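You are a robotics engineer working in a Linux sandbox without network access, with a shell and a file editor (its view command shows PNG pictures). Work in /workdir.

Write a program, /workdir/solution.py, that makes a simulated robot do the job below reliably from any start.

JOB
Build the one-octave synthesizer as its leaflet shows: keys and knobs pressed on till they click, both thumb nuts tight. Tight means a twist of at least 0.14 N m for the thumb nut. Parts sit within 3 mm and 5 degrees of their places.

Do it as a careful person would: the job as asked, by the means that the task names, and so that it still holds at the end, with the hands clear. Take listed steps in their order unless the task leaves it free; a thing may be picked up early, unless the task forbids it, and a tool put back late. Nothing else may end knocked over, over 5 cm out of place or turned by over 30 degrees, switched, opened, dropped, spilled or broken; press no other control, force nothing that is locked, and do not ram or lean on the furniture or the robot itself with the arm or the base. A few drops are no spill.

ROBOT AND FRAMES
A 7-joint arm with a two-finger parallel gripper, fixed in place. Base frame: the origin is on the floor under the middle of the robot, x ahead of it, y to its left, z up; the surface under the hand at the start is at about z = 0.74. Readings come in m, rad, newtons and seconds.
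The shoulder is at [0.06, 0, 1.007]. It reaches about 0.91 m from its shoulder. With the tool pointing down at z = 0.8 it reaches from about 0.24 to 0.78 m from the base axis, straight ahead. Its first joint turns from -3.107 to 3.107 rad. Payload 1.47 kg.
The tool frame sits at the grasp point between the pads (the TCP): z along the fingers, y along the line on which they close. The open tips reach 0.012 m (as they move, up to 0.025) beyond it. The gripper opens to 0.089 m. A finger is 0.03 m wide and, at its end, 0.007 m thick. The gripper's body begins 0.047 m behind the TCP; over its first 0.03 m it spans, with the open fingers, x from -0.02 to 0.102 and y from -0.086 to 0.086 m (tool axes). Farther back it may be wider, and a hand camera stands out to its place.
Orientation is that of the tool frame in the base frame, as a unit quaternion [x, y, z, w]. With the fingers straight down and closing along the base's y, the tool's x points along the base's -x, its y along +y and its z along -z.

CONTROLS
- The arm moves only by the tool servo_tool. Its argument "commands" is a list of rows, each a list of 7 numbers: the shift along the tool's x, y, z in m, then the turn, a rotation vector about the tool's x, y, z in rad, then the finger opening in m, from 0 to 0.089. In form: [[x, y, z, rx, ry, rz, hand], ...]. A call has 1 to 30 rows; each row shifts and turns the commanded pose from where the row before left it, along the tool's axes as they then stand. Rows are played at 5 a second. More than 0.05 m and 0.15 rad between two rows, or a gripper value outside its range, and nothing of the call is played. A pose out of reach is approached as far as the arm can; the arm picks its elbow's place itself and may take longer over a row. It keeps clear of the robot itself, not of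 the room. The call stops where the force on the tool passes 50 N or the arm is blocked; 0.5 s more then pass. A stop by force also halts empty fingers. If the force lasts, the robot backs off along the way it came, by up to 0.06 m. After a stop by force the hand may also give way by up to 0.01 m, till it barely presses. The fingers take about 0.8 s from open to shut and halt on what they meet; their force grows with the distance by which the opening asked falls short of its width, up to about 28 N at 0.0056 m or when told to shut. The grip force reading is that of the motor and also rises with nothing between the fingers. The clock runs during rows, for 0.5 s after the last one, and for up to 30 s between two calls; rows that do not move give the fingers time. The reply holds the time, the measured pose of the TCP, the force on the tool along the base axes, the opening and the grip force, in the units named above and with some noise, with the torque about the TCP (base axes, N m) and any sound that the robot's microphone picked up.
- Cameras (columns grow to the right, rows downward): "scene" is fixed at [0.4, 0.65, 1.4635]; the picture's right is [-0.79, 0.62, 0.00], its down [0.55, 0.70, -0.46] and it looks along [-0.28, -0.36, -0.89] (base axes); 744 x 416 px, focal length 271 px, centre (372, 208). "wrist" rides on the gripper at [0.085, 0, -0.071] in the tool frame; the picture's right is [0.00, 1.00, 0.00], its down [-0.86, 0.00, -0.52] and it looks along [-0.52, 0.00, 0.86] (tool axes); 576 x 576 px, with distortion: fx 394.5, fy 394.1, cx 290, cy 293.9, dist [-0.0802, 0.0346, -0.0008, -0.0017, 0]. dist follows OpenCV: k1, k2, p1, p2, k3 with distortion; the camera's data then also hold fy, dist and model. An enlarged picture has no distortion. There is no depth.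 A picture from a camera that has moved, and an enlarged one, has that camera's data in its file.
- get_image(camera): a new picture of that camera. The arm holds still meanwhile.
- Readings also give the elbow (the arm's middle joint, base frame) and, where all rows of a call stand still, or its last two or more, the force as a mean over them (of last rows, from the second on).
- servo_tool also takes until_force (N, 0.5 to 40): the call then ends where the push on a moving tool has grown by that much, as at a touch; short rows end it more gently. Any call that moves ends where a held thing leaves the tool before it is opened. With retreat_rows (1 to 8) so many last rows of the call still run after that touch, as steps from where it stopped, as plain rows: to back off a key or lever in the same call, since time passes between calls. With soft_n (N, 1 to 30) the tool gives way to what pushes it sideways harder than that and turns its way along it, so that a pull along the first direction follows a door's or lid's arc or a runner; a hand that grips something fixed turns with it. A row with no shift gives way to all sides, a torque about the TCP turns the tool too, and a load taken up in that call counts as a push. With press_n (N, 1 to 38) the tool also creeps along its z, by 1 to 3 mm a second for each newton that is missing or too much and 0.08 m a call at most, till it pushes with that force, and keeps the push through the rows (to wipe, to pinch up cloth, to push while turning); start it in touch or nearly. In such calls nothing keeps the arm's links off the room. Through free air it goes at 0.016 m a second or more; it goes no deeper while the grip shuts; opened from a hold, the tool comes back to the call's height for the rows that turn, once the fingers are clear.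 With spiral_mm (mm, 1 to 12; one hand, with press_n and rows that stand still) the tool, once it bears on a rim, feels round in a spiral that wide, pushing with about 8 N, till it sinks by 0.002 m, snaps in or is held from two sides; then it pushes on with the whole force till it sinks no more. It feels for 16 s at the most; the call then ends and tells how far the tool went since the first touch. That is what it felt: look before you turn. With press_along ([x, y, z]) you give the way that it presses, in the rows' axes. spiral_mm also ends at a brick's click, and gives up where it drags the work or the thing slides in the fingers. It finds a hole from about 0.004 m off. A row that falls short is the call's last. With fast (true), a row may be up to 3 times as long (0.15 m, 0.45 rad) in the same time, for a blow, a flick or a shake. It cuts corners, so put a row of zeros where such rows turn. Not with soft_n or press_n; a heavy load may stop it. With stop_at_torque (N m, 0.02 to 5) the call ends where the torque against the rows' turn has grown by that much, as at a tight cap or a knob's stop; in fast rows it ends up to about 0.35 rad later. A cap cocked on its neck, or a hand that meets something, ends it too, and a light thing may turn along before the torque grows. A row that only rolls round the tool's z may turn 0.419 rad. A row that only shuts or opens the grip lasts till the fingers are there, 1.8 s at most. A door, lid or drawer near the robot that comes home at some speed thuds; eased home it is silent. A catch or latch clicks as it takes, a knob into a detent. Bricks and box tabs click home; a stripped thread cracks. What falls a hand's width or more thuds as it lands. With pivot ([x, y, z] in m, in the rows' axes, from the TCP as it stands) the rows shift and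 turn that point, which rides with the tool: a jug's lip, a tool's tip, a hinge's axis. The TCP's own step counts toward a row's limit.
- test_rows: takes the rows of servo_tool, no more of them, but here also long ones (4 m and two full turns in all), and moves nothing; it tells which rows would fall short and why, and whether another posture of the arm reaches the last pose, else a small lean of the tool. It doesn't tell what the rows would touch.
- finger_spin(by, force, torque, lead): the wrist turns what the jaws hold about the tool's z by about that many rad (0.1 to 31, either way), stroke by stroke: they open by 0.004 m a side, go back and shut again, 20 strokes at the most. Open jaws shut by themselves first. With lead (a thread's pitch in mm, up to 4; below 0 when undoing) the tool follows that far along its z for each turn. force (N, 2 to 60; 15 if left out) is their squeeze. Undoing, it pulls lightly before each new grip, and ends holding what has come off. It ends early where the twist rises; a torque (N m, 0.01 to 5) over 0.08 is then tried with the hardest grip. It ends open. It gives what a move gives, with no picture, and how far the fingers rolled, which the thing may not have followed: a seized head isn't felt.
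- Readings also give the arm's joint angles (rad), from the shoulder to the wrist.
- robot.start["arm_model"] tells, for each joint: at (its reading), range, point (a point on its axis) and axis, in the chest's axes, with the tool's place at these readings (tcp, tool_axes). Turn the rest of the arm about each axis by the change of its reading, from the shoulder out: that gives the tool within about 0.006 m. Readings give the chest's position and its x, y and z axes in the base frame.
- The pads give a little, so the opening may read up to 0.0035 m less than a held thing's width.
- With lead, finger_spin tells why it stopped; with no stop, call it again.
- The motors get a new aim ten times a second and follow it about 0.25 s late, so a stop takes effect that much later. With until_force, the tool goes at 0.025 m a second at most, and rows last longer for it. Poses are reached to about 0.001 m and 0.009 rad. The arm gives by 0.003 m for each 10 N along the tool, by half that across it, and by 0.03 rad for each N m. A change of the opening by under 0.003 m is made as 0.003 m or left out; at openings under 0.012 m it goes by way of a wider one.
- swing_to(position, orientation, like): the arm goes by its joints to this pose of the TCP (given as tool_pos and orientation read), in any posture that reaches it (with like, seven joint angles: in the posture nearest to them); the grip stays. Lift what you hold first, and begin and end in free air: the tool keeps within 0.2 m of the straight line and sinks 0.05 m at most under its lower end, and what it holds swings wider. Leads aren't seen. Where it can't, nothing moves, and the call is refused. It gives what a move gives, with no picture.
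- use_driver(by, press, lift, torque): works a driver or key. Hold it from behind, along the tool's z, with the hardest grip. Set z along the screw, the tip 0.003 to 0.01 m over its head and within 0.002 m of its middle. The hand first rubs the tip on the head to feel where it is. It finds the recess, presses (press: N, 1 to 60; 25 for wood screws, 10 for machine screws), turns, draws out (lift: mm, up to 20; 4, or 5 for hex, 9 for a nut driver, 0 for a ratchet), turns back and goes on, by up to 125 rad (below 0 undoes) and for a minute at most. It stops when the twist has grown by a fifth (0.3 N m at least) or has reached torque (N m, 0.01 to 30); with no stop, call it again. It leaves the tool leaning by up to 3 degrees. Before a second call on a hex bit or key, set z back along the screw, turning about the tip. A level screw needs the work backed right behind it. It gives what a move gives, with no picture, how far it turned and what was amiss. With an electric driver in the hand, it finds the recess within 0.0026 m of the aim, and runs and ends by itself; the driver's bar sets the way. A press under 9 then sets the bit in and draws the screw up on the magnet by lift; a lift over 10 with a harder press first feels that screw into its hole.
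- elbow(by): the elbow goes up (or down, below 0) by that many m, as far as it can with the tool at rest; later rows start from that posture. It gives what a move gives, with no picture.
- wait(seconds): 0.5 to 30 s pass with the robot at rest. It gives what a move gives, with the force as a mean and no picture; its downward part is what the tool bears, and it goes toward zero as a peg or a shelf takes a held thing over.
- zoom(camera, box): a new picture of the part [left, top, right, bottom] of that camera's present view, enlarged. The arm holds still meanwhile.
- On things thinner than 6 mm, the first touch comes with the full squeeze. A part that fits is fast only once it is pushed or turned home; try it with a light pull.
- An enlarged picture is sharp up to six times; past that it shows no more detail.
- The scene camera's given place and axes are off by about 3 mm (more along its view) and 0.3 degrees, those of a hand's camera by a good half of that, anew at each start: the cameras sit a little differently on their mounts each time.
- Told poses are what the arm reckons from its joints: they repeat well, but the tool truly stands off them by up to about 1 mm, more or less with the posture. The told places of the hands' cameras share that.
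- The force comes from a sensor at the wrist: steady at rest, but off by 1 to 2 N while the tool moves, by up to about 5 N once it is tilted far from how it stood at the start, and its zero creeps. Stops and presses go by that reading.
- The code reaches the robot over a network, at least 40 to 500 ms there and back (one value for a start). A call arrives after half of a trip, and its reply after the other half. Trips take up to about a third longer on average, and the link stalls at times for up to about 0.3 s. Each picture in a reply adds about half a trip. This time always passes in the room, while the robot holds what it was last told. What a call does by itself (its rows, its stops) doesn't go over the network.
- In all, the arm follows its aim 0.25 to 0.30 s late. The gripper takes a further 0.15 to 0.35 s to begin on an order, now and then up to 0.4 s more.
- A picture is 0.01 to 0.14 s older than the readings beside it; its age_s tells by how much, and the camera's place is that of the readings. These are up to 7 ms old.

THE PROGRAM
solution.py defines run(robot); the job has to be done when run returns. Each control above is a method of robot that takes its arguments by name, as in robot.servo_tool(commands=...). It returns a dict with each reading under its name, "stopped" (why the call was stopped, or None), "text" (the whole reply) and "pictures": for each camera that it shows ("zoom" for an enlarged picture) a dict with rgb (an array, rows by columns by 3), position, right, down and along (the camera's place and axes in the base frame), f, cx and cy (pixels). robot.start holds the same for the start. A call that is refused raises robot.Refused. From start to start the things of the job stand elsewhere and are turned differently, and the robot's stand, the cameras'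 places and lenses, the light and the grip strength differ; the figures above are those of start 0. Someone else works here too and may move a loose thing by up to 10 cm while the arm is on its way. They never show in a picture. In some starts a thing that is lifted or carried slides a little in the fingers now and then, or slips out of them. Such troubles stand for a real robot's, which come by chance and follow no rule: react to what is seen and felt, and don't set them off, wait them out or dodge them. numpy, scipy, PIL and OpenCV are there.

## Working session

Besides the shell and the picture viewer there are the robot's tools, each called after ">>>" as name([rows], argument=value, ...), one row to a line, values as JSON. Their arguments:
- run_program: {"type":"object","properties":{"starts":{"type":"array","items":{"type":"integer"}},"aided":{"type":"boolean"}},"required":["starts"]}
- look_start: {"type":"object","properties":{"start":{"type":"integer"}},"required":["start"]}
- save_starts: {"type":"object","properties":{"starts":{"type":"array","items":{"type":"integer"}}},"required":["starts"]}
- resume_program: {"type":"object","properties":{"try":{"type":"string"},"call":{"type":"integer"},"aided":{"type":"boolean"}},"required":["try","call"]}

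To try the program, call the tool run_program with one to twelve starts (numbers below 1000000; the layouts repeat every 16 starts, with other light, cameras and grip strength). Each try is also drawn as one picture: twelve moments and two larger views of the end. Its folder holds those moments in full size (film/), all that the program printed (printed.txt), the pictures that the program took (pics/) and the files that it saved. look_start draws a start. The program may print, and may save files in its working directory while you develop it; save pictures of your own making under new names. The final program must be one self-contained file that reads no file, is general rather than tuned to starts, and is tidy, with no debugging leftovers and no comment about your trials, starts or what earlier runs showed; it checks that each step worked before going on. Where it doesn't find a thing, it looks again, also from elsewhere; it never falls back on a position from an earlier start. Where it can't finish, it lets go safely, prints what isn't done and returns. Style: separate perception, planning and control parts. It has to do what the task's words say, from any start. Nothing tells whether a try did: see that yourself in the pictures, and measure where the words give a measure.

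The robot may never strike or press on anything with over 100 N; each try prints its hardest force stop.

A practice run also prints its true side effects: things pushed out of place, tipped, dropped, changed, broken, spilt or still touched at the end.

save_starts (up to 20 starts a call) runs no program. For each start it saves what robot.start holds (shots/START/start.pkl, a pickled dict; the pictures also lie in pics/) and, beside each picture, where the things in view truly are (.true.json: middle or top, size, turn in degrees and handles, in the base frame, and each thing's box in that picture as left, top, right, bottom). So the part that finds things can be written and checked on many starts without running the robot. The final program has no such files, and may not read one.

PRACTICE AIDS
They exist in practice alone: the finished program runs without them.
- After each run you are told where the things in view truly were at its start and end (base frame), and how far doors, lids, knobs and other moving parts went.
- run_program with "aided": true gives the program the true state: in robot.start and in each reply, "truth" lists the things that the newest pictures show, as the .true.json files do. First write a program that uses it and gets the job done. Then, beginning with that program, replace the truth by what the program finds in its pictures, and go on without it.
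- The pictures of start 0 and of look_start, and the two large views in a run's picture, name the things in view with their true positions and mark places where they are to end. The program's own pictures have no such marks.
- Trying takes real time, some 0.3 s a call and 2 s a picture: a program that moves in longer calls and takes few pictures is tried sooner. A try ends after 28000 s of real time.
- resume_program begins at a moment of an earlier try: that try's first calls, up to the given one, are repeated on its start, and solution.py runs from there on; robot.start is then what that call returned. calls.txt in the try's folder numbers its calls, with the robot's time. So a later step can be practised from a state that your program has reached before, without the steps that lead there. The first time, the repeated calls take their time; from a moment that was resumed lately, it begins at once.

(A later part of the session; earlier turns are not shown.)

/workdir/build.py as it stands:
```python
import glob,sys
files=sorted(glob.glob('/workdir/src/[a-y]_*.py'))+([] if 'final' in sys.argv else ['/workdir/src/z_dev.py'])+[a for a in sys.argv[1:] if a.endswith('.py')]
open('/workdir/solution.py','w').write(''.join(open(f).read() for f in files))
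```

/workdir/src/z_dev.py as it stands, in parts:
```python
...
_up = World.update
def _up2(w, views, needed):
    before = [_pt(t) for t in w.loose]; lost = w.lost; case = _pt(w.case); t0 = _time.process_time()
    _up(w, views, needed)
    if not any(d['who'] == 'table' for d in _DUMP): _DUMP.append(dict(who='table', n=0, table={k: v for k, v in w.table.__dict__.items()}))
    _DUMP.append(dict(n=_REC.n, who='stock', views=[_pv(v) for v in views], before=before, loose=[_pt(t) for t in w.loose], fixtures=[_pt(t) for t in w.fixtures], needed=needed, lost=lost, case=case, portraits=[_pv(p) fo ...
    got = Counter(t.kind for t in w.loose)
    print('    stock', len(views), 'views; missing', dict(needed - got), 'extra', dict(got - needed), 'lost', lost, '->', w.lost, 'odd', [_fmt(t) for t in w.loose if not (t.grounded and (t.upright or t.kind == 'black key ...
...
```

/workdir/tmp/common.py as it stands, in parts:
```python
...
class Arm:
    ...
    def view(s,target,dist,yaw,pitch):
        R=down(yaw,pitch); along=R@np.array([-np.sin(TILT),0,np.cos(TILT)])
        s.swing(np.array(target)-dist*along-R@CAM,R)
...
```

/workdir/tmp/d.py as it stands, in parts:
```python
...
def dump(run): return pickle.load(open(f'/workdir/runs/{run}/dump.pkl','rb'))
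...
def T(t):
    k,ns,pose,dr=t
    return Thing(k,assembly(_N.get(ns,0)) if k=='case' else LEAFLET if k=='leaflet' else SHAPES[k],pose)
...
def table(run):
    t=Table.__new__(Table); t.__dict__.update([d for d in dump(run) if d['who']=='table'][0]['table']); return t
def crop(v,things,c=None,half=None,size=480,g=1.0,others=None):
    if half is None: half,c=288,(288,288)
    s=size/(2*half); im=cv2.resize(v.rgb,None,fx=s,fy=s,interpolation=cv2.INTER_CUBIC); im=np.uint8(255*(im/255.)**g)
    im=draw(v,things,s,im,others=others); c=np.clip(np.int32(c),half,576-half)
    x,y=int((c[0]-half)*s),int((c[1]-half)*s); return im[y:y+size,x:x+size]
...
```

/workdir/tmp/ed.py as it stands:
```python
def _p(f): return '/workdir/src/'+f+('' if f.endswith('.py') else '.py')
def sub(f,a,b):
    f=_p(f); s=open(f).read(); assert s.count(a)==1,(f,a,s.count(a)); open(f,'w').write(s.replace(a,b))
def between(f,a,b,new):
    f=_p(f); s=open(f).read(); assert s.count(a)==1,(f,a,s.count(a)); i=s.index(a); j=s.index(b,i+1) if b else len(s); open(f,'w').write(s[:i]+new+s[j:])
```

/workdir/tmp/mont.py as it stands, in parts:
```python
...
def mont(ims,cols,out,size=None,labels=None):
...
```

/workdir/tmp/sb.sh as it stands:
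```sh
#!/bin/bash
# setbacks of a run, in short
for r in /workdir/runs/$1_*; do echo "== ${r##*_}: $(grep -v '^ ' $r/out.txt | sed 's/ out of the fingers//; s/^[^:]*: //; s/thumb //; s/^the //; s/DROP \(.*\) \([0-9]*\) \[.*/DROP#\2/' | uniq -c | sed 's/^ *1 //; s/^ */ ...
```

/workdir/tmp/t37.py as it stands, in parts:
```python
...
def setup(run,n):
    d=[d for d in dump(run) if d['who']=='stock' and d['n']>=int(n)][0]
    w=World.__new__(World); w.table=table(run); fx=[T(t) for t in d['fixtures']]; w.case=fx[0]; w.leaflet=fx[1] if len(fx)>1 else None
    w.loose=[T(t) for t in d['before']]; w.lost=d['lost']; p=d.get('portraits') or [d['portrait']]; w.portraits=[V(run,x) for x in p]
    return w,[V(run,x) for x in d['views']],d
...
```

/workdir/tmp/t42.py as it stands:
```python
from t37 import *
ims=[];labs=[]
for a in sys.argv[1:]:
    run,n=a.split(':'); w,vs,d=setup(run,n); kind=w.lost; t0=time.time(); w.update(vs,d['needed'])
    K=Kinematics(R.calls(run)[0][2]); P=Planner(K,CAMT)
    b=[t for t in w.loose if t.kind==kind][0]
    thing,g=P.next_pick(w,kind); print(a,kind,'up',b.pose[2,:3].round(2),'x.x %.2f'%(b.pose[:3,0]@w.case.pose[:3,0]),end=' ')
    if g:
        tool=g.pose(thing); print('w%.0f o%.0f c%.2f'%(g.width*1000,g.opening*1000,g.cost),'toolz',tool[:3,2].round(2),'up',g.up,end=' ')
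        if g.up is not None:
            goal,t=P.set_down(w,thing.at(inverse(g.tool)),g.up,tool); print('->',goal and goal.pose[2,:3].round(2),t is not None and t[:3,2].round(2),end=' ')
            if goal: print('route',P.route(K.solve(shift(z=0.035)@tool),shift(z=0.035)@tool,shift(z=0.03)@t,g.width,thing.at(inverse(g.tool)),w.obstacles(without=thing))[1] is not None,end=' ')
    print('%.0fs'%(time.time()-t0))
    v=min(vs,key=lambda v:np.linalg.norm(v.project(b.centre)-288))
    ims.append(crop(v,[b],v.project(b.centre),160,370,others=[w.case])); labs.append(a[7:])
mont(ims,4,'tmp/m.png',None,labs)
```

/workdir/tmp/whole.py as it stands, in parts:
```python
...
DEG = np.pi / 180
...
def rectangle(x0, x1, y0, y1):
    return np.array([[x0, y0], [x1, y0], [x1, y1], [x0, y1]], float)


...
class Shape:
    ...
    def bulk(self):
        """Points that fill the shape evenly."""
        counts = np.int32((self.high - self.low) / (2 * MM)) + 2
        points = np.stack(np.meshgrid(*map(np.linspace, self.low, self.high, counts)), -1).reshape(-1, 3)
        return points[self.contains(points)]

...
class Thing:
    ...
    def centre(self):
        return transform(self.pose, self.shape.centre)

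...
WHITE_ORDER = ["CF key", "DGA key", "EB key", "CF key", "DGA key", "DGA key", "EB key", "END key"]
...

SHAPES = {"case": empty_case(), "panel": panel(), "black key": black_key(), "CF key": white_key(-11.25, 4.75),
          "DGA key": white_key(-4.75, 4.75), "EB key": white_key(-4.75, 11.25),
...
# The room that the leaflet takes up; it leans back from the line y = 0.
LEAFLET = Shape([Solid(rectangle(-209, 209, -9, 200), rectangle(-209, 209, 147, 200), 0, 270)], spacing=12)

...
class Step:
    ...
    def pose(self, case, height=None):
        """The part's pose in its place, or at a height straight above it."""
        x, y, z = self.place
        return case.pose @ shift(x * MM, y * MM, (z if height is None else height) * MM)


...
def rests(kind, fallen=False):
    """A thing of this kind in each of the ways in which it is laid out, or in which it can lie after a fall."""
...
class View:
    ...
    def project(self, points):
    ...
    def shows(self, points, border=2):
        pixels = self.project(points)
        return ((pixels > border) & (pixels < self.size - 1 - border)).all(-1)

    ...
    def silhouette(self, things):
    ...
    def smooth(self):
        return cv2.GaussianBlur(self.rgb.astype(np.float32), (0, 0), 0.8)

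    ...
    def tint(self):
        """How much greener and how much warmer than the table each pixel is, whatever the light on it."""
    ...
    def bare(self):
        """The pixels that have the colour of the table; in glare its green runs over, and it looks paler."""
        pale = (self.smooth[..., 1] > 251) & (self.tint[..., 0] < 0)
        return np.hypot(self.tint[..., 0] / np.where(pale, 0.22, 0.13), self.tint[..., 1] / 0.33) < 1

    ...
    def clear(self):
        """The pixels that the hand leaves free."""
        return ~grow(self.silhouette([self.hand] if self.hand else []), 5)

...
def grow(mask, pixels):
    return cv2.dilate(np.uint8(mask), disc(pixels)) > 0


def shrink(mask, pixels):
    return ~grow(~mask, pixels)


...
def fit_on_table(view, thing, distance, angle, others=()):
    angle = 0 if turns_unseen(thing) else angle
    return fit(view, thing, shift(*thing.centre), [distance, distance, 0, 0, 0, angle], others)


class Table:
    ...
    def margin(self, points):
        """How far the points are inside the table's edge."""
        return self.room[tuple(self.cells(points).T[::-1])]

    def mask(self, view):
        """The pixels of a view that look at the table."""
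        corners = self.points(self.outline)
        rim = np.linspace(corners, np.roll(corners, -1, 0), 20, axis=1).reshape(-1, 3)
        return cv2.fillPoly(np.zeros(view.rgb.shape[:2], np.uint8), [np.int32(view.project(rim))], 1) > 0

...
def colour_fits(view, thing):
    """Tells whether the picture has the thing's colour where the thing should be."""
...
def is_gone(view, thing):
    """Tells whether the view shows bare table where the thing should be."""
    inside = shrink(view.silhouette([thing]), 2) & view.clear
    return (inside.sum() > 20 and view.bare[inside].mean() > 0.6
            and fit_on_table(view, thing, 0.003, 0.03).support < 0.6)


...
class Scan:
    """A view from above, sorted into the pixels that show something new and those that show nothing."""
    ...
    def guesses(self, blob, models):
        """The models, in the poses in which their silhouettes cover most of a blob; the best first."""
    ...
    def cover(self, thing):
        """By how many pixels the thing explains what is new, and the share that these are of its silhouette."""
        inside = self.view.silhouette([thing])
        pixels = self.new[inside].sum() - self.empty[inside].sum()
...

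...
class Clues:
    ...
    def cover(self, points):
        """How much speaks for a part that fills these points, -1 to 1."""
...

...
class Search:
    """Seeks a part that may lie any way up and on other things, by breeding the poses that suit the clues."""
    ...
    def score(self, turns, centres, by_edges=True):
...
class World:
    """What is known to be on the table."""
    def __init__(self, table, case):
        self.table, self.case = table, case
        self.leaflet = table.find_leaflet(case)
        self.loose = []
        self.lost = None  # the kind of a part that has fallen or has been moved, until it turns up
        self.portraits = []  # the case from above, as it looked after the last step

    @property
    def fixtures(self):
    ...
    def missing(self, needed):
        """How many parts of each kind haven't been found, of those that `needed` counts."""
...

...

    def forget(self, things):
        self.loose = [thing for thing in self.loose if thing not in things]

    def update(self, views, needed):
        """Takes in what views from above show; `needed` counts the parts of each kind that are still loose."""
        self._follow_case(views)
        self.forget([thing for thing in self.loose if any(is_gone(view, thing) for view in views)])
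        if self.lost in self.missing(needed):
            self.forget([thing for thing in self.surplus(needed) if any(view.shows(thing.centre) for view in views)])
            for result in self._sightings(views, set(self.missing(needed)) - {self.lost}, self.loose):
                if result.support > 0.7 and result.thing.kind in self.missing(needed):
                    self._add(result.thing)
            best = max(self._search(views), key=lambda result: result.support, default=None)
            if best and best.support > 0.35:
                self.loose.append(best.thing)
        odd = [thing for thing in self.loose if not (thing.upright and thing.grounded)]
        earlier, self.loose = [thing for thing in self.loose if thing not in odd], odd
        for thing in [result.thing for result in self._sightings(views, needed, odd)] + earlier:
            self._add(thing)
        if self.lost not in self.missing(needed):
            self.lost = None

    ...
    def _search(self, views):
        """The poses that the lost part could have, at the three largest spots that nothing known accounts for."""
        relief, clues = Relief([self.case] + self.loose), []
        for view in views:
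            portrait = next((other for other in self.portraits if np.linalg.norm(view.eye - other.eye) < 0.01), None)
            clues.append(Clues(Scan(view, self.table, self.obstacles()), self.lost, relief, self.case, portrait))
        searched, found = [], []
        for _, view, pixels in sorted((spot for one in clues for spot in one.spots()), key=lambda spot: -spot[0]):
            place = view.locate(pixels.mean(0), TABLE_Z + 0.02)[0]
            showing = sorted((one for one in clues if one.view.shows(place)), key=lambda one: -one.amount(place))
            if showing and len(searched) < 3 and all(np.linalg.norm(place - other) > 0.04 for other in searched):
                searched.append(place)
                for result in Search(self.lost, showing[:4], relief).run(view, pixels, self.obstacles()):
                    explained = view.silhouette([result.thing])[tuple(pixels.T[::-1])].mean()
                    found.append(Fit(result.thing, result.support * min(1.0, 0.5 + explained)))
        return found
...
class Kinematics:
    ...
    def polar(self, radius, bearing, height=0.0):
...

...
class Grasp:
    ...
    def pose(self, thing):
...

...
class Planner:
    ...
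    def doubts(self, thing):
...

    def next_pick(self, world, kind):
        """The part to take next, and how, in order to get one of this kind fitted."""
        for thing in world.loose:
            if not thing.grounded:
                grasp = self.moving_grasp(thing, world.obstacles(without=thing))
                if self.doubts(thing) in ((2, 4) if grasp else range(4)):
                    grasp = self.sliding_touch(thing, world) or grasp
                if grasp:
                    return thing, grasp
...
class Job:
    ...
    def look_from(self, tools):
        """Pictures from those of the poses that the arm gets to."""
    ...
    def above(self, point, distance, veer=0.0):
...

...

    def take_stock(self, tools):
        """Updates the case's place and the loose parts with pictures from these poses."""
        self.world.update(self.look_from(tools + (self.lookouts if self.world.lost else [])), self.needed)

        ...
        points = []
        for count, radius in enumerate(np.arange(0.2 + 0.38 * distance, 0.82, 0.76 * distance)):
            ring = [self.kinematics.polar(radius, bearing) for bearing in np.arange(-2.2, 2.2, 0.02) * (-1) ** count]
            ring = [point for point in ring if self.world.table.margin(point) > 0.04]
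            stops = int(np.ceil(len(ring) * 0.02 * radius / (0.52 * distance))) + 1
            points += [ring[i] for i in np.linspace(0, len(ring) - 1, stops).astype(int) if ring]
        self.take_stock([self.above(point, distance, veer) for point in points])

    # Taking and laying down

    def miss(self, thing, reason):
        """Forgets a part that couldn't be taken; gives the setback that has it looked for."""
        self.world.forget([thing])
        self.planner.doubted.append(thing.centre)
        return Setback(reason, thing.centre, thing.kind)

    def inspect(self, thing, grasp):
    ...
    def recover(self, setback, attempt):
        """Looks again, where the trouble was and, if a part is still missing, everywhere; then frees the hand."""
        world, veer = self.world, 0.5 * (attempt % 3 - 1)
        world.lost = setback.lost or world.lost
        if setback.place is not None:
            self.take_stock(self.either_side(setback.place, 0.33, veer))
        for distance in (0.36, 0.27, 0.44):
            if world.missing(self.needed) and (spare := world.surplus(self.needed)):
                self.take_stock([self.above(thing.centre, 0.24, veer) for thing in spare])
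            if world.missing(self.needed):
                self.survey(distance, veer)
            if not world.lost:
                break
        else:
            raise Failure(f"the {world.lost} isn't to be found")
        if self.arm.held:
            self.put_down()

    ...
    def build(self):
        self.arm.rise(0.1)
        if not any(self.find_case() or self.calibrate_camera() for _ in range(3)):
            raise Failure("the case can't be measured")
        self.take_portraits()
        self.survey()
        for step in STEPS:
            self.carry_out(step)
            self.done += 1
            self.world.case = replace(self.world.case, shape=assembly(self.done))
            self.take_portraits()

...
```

View /workdir/tmp/m.png

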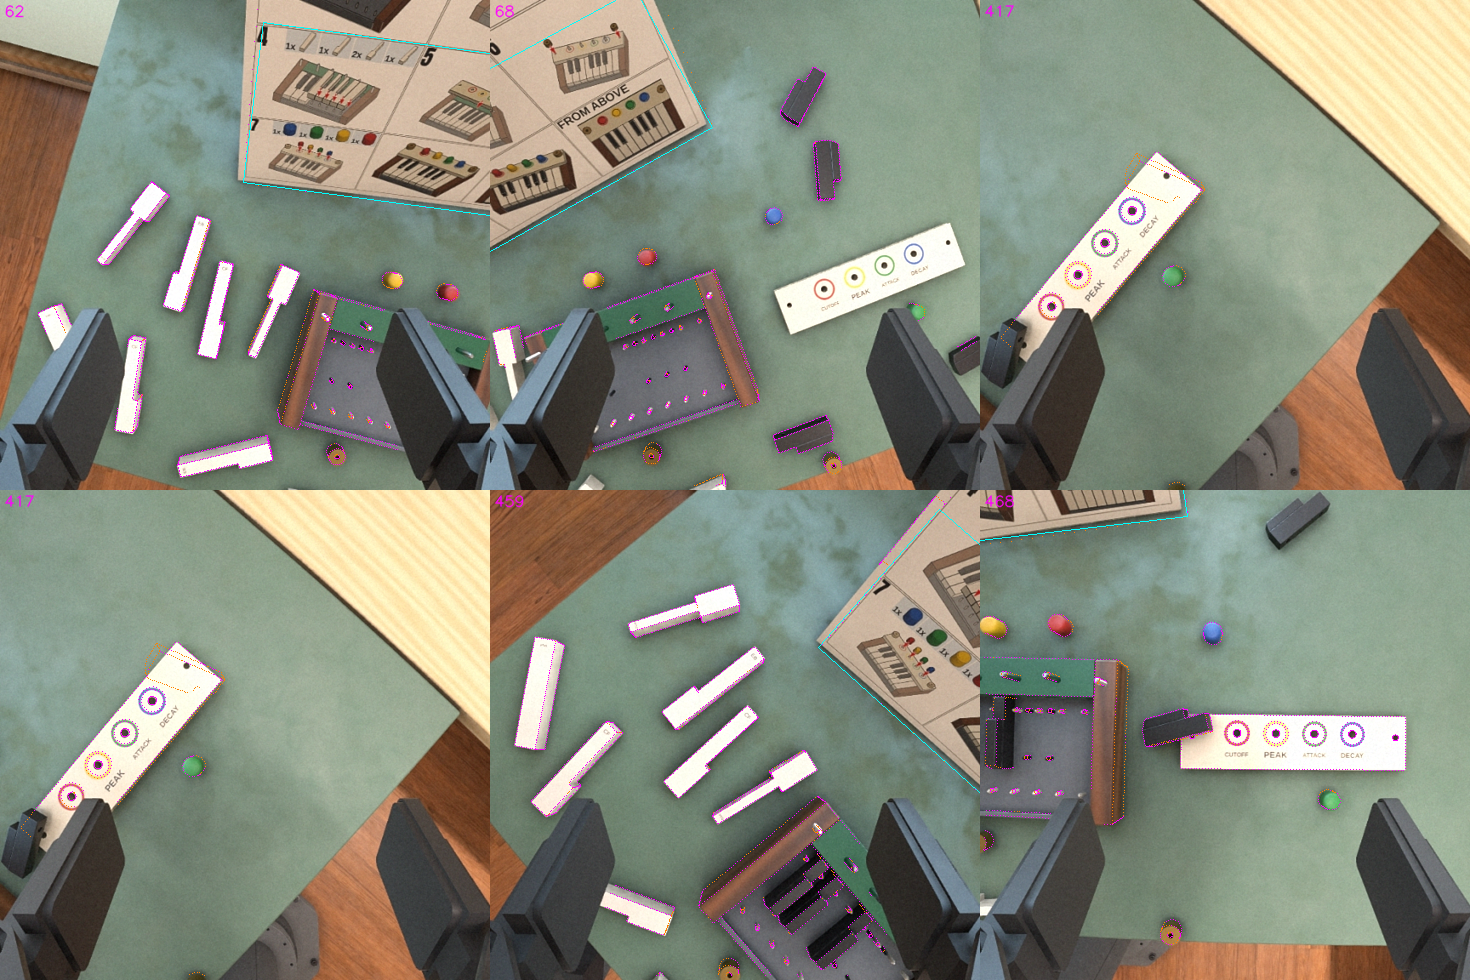

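```bash
cd /workdir && cat > tmp/t48.py <<'E'
from t37 import *
run='028_start1065'
for d in dump(run):
    if d['who']=='stock': print(d['n'],len(d['views']),[tuple(np.int32(T(t).centre[:2]*1000)) for t in d['loose'] if t[0]=='black key'].__repr__().replace('np.int32',''), 'panel' in [t[0] for t in d['loose']])
def why(n,c,kind,known=None):
    w,vs,d=setup(run,n); c=np.array([*c,748])/1000
    for v in vs:
        if not v.shows(c): continue
        s=Scan(v,w.table,w.fixtures); p=np.int32(v.project(c)); lab,_=ndimage.label(grow(shrink(s.new,1),1)); 
        if not lab[p[1],p[0]]: print(v.n,'not new',p,s.usable[p[1],p[0]],v.clear[p[1],p[0]]); continue
        blob=lab==lab[p[1],p[0]]; gs=s.guesses(blob,[m for k in d['needed'] for m in rests(k)])
        out=[]
        for g in gs[:3]:
            r=fit_on_table(v,g,0.006,6*DEG); ins=v.silhouette([r.thing]); out.append((g.kind,bool(colour_fits(v,g)),round(r.support,2),round(float(s.cover(r.thing)[1]),2),bool(v.shows(r.thing.corners).all()),round(float(s.usable[ins].mean()),2)))
        i=shrink(blob,1); print(v.n,p,out,np.median(v.tint[i],0).round(2),np.median(v.smooth[i],0))
why(30,(638,93),'panel'); why(470,(808,266),'black key')
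ims=[];labs=[]
for n in (470,560,600):
    w,vs,d=setup(run,n); b=[T(t) for t in d['loose'] if t[0]=='black key' and T(t).centre[1]>0.6][0]
    for v in sorted([v for v in vs if v.shows(b.centre)],key=lambda v:np.linalg.norm(v.project(b.centre)-288))[:2]:
        im=crop(v,[b],size=576); cv2.polylines(im,[cv2.convexHull(np.int32(v.project(w.leaflet.corners)))],True,(0,255,255),1); cv2.circle(im,np.int32(v.project(b.centre)),25,(255,0,0),1); ims.append(cv2.resize(im,(370,370))); labs.append(str(v.n))
mont(ims,4,'tmp/m.png',None,labs)
E
python3 tmp/t48.py
```

```text
74 10 [((421), (78)), ((807), (267)), ((612), (-73)), ((735), (198)), ((532), (-12))] False
100 4 [((807), (267)), ((612), (-73)), ((532), (-12)), ((473), (126))] False
136 12 [((807), (267)), ((612), (-73)), ((532), (-12)), ((473), (126)), ((735), (198)), ((708), (46))] False
241 4 [((807), (267)), ((473), (126)), ((735), (198)), ((708), (46))] True
426 4 [((807), (267)), ((709), (24))] True
444 4 [((561), (188))] True
480 12 [((561), (188)), ((465), (714))] True
566 4 [((332), (850))] True
583 4 [((412), (625))] True
601 4 [((261), (780))] True
626 4 [((406), (633))] True
638 4 [((248), (760))] True
655 4 [((458), (713))] True
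667 4 [((295), (813))] True
692 4 [((306), (847))] True
710 4 [((464), (724))] True
723 4 [((313), (834))] True
741 4 [] True
778 12 [((807), (267))] True
47 [304   6] [('panel', True, 0.65, 0.9, False, 1.0), ('panel', True, 0.94, 0.9, False, 1.0)] [-0.2   0.12] [253.321 246.155 224.747]
50 [511  55] [('panel', True, 0.63, 0.93, False, 1.0), ('panel', True, 0.98, 0.93, False, 1.0)] [-0.21  0.15] [253.514 242.264 219.726]
68 [446 326] [('panel', True, 0.43, 0.46, False, 1.0), ('panel', True, 0.58, 0.45, False, 1.0), ('END key', True, 0.44, 0.92, True, 1.0)] [-0.23  0.03] [253.848 253.767 245.917]
71 [281 303] [('panel', True, 0.34, 0.44, True, 0.77), ('panel', True, 0.37, 0.43, True, 0.79)] [-0.22  0.18] [247.63  227.101 202.327]
74 not new [107 332] True True
465 [567 174] [('black key', True, 1.0, 0.72, False, 1.0), ('black key', True, 0.68, 0.96, False, 1.0), ('black key', True, 0.79, 0.99, False, 1.0)] [-0.29 -0.03] [82.744 83.466 86.369]
468 [373  31] [('black key', True, 0.54, 0.55, True, 1.0), ('black key', True, 0.97, 0.64, False, 1.0), ('EB key', False, 0.41, 0.43, False, 1.0)] [-0.27 -0.09] [ 94.104  97.321 102.404]
```

View /workdir/tmp/m.png

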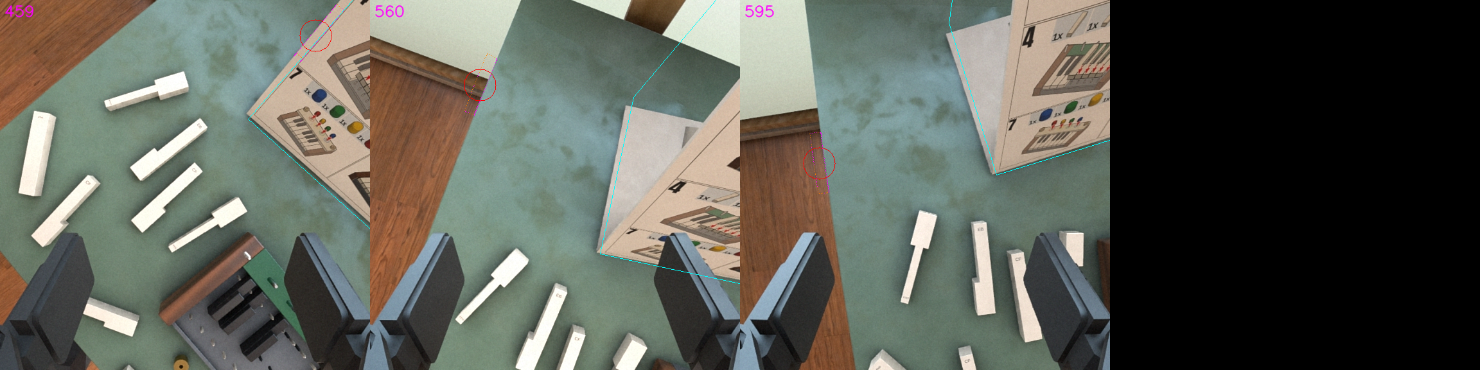

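```bash
cd /workdir && grep -n "search" runs/028_start1065/out.txt | sed -n 6,7p | cut -c1-250; cat > tmp/t48.py <<'E'
from t37 import *
run='028_start1065'
w,vs,d=setup(run,440)
k=[t for t in w.loose if t.kind=='black key']; print([t.centre for t in k])
for v in vs:
    for t in k:
        ins=shrink(v.silhouette([t]),2)&v.clear
        if ins.sum(): print(v.n,v.project(t.centre),ins.sum(),v.bare[ins].mean(),is_gone(v,t),np.median(v.tint[ins],0),np.median(v.smooth[ins],0))
w,vs,d=setup(run,470); found=[]; w._search=lambda views: found.extend(World._search(w,views)) or found; w.update(vs,d['needed'])
found.sort(key=lambda r:-r.support); print([(round(float(r.support),2),(r.thing.centre*1000).round()) for r in found[::5]])
E
python3 tmp/t48.py
```

```text
164:    search [0.5, 0.46, np.float64(0.36), np.float64(0.35)] <black key [332.4 850.9 758.5] up[-0.38 -0.2  -0.9 ] y-139.9>
172:    search [0.44, 0.43, 0.42, np.float64(0.42)] <black key [412.5 625.7 746.2] up[-1.  0.  0.] y55.2>
[array([0.808, 0.267, 0.746])]
435 [-13.913  -0.809] 122 0.9098360655737705 True [0.008 0.094] [21.53  23.105 19.059]
438 [232.985 -37.98 ] 52 0.6730769230769231 True [0.051 0.005] [21.328 25.623 20.594]
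[(1.0, array([465., 715., 762.])), (0.99, array([465., 714., 762.])), (0.92, array([463., 711., 754.])), (0.88, array([808., 268., 746.])), (0.8, array([804., 268., 746.])), (0.5, array([402., 625., 763.])), (0.4, array([403., 627., 754.])), (0.38, array([403., 625., 754.]))]
```

```bash
cd /workdir && cat > tmp/t48.py <<'E'
from t37 import *
run='028_start1065'
w,vs,d=setup(run,470)
P=Search.polish
def pol(s,thing,reach,others):
    r=P(s,thing,reach,others)
    if r.support>0.95 and not hasattr(s,'done'):
        s.done=1; t=r.thing; print((t.centre*1000).round(),r.support,[c.view.n for c in s.clues], s.score(t.pose[None,:3,:3],t.centre[None],False),s.score(t.pose[None,:3,:3],t.centre[None]))
        v=s.clues[0].view; c=v.project(t.centre); im=crop(v,[t],c,70,420); ev=cv2.getRectSubPix(s.clues[0].evidence,(140,140),tuple(np.clip(c,70,506)))
        ims.extend([im,cv2.cvtColor(cv2.resize(np.uint8(ev*127+128),(420,420)),cv2.COLOR_GRAY2RGB)])
    return r
ims=[]; Search.polish=pol; w.update(vs,d['needed']); mont(ims[:2],2,'tmp/m.png',None,['','']*2)
E
python3 tmp/t48.py
```

```text
[472. 725. 760.] 1.0431809425354004 [459] [0.73] [2.248]
```

View /workdir/tmp/m.png

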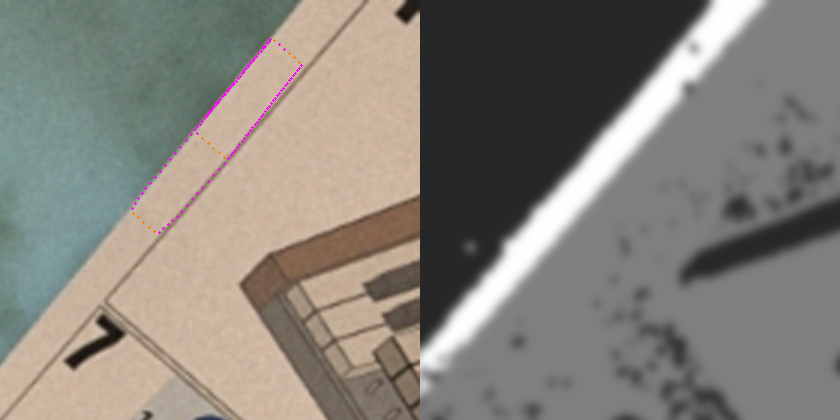

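```bash
cd /workdir && grep -n "doubt" src/*.py | grep -v "doubt in\|doubt \*\|doubtful" | cut -c1-150; cat > tmp/t49.py <<'E'
# glare: where do pale pixels occur, and what are their R/B
from t37 import *
import os
for run in sorted(os.path.basename(r) for r in glob.glob('/workdir/runs/02[178]_*')):
    try: w,vs,d=setup(run,0)
    except Exception as e: print(run,'-');continue
    things=[T(t) for t in d['loose']]+w.fixtures; a=b=c=e=0
    for v in vs:
        sil=v.silhouette(things); tab=shrink(w.table.mask(v),12)&v.clear&~grow(sil,8); wh=shrink(v.silhouette([t for t in things if t.kind in WHITE_ORDER+['panel']]),2)&v.clear
        strict=np.hypot(v.tint[...,0]/0.13,v.tint[...,1]/0.33)<1; extra=v.bare&~strict; hi=v.smooth[...,::2].max(2)>=248
        a+=(extra&tab&~hi).sum(); b+=(extra&tab&hi).sum(); c+=(extra&wh&~hi).sum(); e+=(extra&wh&hi).sum()
    if a+b+c+e>200: print(run,'table lo/hi',a,b,'white lo/hi',c,e)
E
python3 tmp/t49.py
```

```text
src/e_plan.py:259:        self.doubted = []  # places where a part couldn't be taken
src/e_plan.py:338:    def doubts(self, thing):
src/e_plan.py:339:        return sum(np.linalg.norm(place - thing.centre) < 0.015 for place in self.doubted)
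src/e_plan.py:346:                if self.doubts(thing) in ((2, 4) if grasp else range(4)):
src/e_plan.py:352:        fresh = [thing for thing in parts if self.doubts(thing) < 2]
src/g_job.py:131:        self.planner.doubted.append(thing.centre)
src/g_job.py:343:            if (thing.kind == step.kind != "thumb nut" and not self.planner.doubts(thing)
src/g_job.py:348:                self.planner.doubted.append(thing.centre)
src/g_job.py:375:        planner.failed, planner.doubted, planner.crowded = [], [], []
021_start36 table lo/hi 37523 8757 white lo/hi 328 1733
021_start46 table lo/hi 2913 0 white lo/hi 41 55
028_start1062 table lo/hi 0 0 white lo/hi 151 186
028_start1063 table lo/hi 36 0 white lo/hi 20 174
028_start1065 table lo/hi 19 14617 white lo/hi 0 2326
```

```bash
cd /workdir && sed -i 's/hi=v.smooth\[...,::2\].max(2)>=248/hi=v.smooth[...,0]>=247/; s/glob.glob(.\/workdir\/runs\/02\[178\]_\*.)/["021_start36","028_start1065","028_start1063"]/' tmp/t49.py && python3 tmp/t49.py
```

```text
021_start36 table lo/hi 35051 11229 white lo/hi 262 1799
028_start1063 table lo/hi 36 0 white lo/hi 14 180
028_start1065 table lo/hi 8 14628 white lo/hi 0 2326
```

```bash
cd /workdir && grep -m1 "stock .* views" runs/021_start36/out.txt; grep -h "missing {.\+} extra.*lost None" runs/02[178]_*/out.txt | cut -c1-100; cat > tmp/t48.py <<'E'
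from t37 import *
w,vs,d=setup('021_start36',0); things=[T(t) for t in d['loose']]+w.fixtures; res=[]
for v in vs:
    strict=np.hypot(v.tint[...,0]/0.13,v.tint[...,1]/0.33)<1; extra=v.bare&~strict&v.clear; hi=v.smooth[...,0]>=247
    im=v.rgb.copy(); im[extra&hi]=(255,0,0); im[extra&~hi]=(0,0,255); res.append(((extra&hi).sum(),v,im))
res.sort(key=lambda r:-r[0]); mont([cv2.resize(x,(370,370)) for r in res[:2] for x in (r[1].rgb,r[2])],4,'tmp/m.png',None,['']*4)
E
python3 tmp/t48.py
```

```text
    stock 11 views; missing {} extra {} lost None -> None odd [] cpu 34
    stock 10 views; missing {'panel': 1} extra {} lost None -> None odd [] cpu 29
```

View /workdir/tmp/m.png

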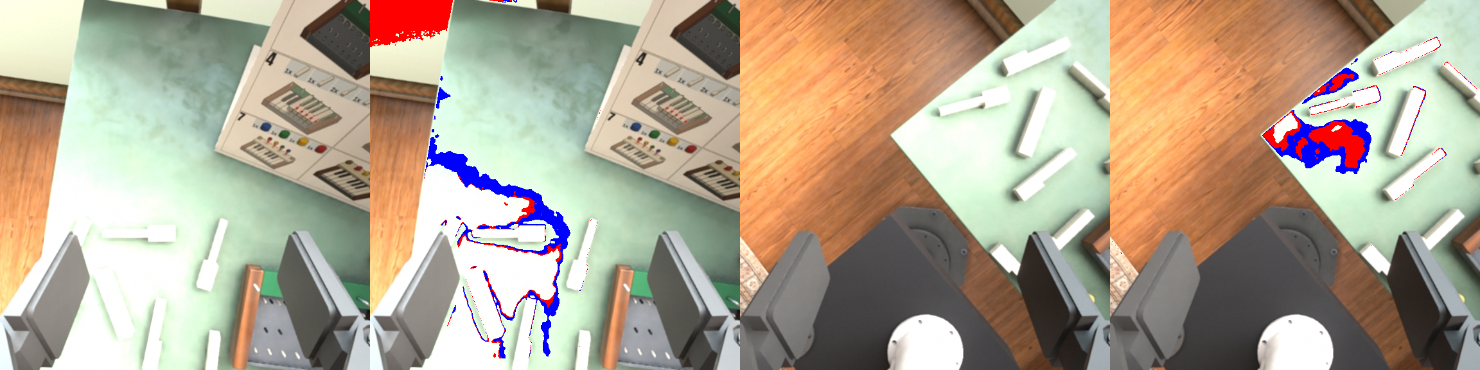

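```bash
cd /workdir && cat > tmp/e1.py <<'E'
from ed import *
sub('c_view', '''        pale = (self.smooth[..., 1] > 251) & (self.tint[..., 0] < 0)
''', '''        red, green, _ = self.smooth.transpose(2, 0, 1)
        pale = (green > 251) & (green > red + 2.5) & (self.tint[..., 0] < 0)
''')
sub('d_find', '''    return (inside.sum() > 20 and view.bare[inside].mean() > 0.6
            and fit_on_table(view, thing, 0.003, 0.03).support < 0.6)
''', '''    if inside.sum() < 20 or not view.shows(thing.centre) or view.bare[inside].mean() < 0.6:
        return False
    dark = np.median(view.smooth[inside]) < 0.4 * np.median(view.smooth[view.bare])
    return not dark and fit_on_table(view, thing, 0.003, 0.03).support < 0.6
''')
sub('b_kit', '''rectangle(-209, 209, -9, 200), rectangle(-209, 209, 147, 200)''', '''rectangle(-211, 211, -9, 200), rectangle(-232, 232, 147, 200)''')
sub('d_find', '''        self.lost = None  # the kind of a part that has fallen or has been moved, until it turns up
''', '''        self.lost = None  # the kind of a part that has fallen or has been moved, until it turns up
        self.suspects = []  # the poses that it could have
        self.doubted = []  # places where a part couldn't be taken
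''')
sub('d_find', '''    def forget(self, things):''', '''    def doubts(self, thing):
        return sum(np.linalg.norm(place - thing.centre) < 0.015 for place in self.doubted)

    def forget(self, things):''')
sub('d_find', '''    def update(self, views, needed):
        """Takes in what views from above show; `needed` counts the parts of each kind that are still loose."""
''', '''    def update(self, views, needed, caution):
        """Takes in what views from above show; `needed` counts the parts of each kind that are still loose.

        The more `caution`, 0 to 1, the clearer the lost part has to show before it counts as found.
        """
''')
sub('d_find', '''            best = max(self._search(views), key=lambda result: result.support, default=None)
            if best and best.support > 0.35:
                self.loose.append(best.thing)
''', '''            self.suspects += self._search(views)
            likely = [result for result in self.suspects if result.thing.kind == self.lost
                      and result.support > 0.35 + caution * (0.1 + 0.08 * self.doubts(result.thing))]
            if likely:
                self.loose.append(max(likely, key=lambda one: one.support - 0.1 * self.doubts(one.thing)).thing)
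''')
sub('d_find', '''            self.lost = None

    def _sightings''', '''            self.lost, self.suspects = None, []

    def _sightings''')
sub('d_find', '''            if showing and len(searched) < 3 and all(np.linalg.norm(place - other) > 0.04 for other in searched):
''', '''            fresh = all(np.linalg.norm(place - other) > 0.04 for other in searched)
            if showing and fresh and len(searched) < 3 and self.table.margin(place) > 0.015:
''')
sub('e_plan', '''        self.doubted = []  # places where a part couldn't be taken
''', '')
between('e_plan', '''    def doubts(self, thing):''', '''    def next_pick''', '')
sub('e_plan', 'if self.doubts(thing) in', 'if world.doubts(thing) in')
sub('e_plan', 'if self.doubts(thing) < 2', 'if world.doubts(thing) < 2')
sub('g_job', '''        self.planner.doubted.append(thing.centre)
        return Setback''', '''        self.world.doubted.append(thing.centre)
        return Setback''')
sub('g_job', 'not self.planner.doubts(thing)', 'not self.world.doubts(thing)')
sub('g_job', '''                self.planner.doubted.append(thing.centre)
''', '''                self.world.doubted.append(thing.centre)
''')
sub('g_job', 'planner.failed, planner.doubted, planner.crowded = [], [], []', 'planner.failed, planner.crowded, world.doubted = [], [], []')
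between('g_job', '''    def take_stock(self, tools):''', '''    # Taking and laying down''', '''    def take_stock(self, tools, caution=1.0):
        """Updates the case's place and the loose parts with pictures from these poses."""
        self.world.update(self.look_from(tools + (self.lookouts if self.world.lost else [])), self.needed, caution)

    def survey(self, distance, veer, caution=1.0):
        """Looks at all of the table that the arm can reach."""
        points = []
        radii = np.linspace(0.2 + 0.38 * distance, 0.88 - 0.46 * distance, int(np.ceil(0.82 / distance)))
        for count, radius in enumerate(radii):
            ring = [self.kinematics.polar(radius, bearing) for bearing in np.arange(-2.2, 2.2, 0.02) * (-1) ** count]
            ring = [point for point in ring if self.world.table.margin(point) > 0.04]
            stops = int(np.ceil(len(ring) * 0.02 * radius / (0.52 * distance))) + 1
            points += [ring[i] for i in np.linspace(0, len(ring) - 1, stops).astype(int) if ring]
        self.take_stock([self.above(point, distance, veer) for point in points], caution)

''')
sub('g_job', '''        for distance in (0.36, 0.27, 0.44):
''', '''        for distance, caution in ((0.36, 0.5), (0.28, 0.0), (0.44, 0.0)):
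''')
sub('g_job', '''self.survey(distance, veer)
''', '''self.survey(distance, veer, caution)
''')
sub('g_job', '''        self.survey()
''', '''        for distance, veer in ((0.42, 0.0), (0.36, 0.5), (0.3, -0.5)):
            if self.world.missing(self.needed):
                self.survey(distance, veer)
''')
sub('z_dev', 'def _up2(w, views, needed):', 'def _up2(w, views, needed, caution):')
sub('z_dev', '_up(w, views, needed)', '_up(w, views, needed, caution)')
E
cd tmp && python3 e1.py && sed -i "s/w.update(vs,d\['needed'\])/w.update(vs,d['needed'],1.0)/; s/w.lost=d\['lost'\];/w.lost=d['lost']; w.suspects=[]; w.doubted=[];/" t37.py t42.py && cat > t48.py <<'E'
from t37 import *
from multiprocessing import Pool
def one(a):
    run,n=a; w,vs,d=setup(run,n); w.update(vs,d['needed'],1.0); got=Counter(t.kind for t in w.loose)
    return f"{run[-6:]} {n} missing {dict(d['needed']-got)} extra {dict(got-d['needed'])} lost {w.lost} "+(str([tuple(map(int,t.centre[:2]*1000)) for t in w.loose if t.kind==d['lost']]) if n else '')
import os
jobs=[('028_start1065',n) for n in (0,120,440,470,560,600,650)]+[('021_start36',0),('021_start46',0),('028_start1062',0),('028_start1063',0)]
with Pool(min(6,os.cpu_count())) as p: print('\n'.join(p.map(one,jobs)))
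E
cd .. && time python3 tmp/t48.py; nproc
```

```text
rt1065 0 missing {} extra {} lost None 
rt1065 120 missing {} extra {} lost None [(807, 267), (612, -73), (532, -12), (473, 126), (735, 198)]
rt1065 440 missing {} extra {} lost None [(807, 267), (559, 188)]
rt1065 470 missing {} extra {} lost None [(561, 188), (807, 267)]
rt1065 560 missing {'black key': 1} extra {} lost black key []
rt1065 600 missing {'black key': 1} extra {} lost black key []
rt1065 650 missing {'black key': 1} extra {} lost black key []
tart36 0 missing {} extra {} lost None 
tart46 0 missing {} extra {} lost None 
rt1062 0 missing {} extra {} lost None 
rt1063 0 missing {} extra {} lost None 
2
real	2m7.336s
user	3m58.926s
sys	0m1.336s
```

```bash
cd /workdir && grep -B3 -A6 "no free way" runs/028_start10{62,70}/out.txt | grep -v "recover\|fit #" | sed 's/runs.028_start//; s/out.txt//' | cut -c1-140; tmp/sb.sh 028 | grep -v 1065 | sed 's/The synthesizer is built.*//'; grep -h "    label\|END key" runs/028_*/out.txt | grep -c "pick"; grep -h -c REFUSED runs/028_*/out.txt | tr '\n' ' '
```

```text
1062/-  put_down #384
1062/:black key 5: there is no free way
1062/-  put_down #384
1062/-      REFUSED swing_to it found no way there; nothing moved
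1062/-  pick #394 <black key [ 409.6 -545.7  754.2] up[0. 0. 1.] y-129.9> <w12.0 o28 c0.00 k0>
--
1070/-  put_down #384
1070/:black key 5: there is no free way
1070/-  put_down #384
1070/-  pick #390 <black key [ 409.4 -546.4  754.2] up[-0. -0.  1.] y-110.1> <w12.0 o28 c0.00 k0>
1070/-  lower_into_place #403 black key 5
== start1062: fingers didn't get the black key|there is no free way|
== start1063: 
== start1064: nut slipped|
== start1066: black key slipped|
== start1067: EB key slipped|
== start1068: 2 END key slipped|panel slipped|
== start1069: CF key isn't where it was seen|
== start1070: there is no free way|
== start1071: CF key slipped|
== start1072: panel slipped|nut slipped|
== start1073: 
27
8 1 3 1 1 1 6 1 7 0 5 3 
```

```bash
cd /workdir
sed -i 's/^_P, _F, _MAX, _KINDS = .*/_P, _F, _MAX, _KINDS = 0.45, (0.4, 1.0), 10, None/' tmp/x_drop.py && python3 build.py tmp/x_drop.py && python3 -c "import solution"
```

```text
(no output)
```

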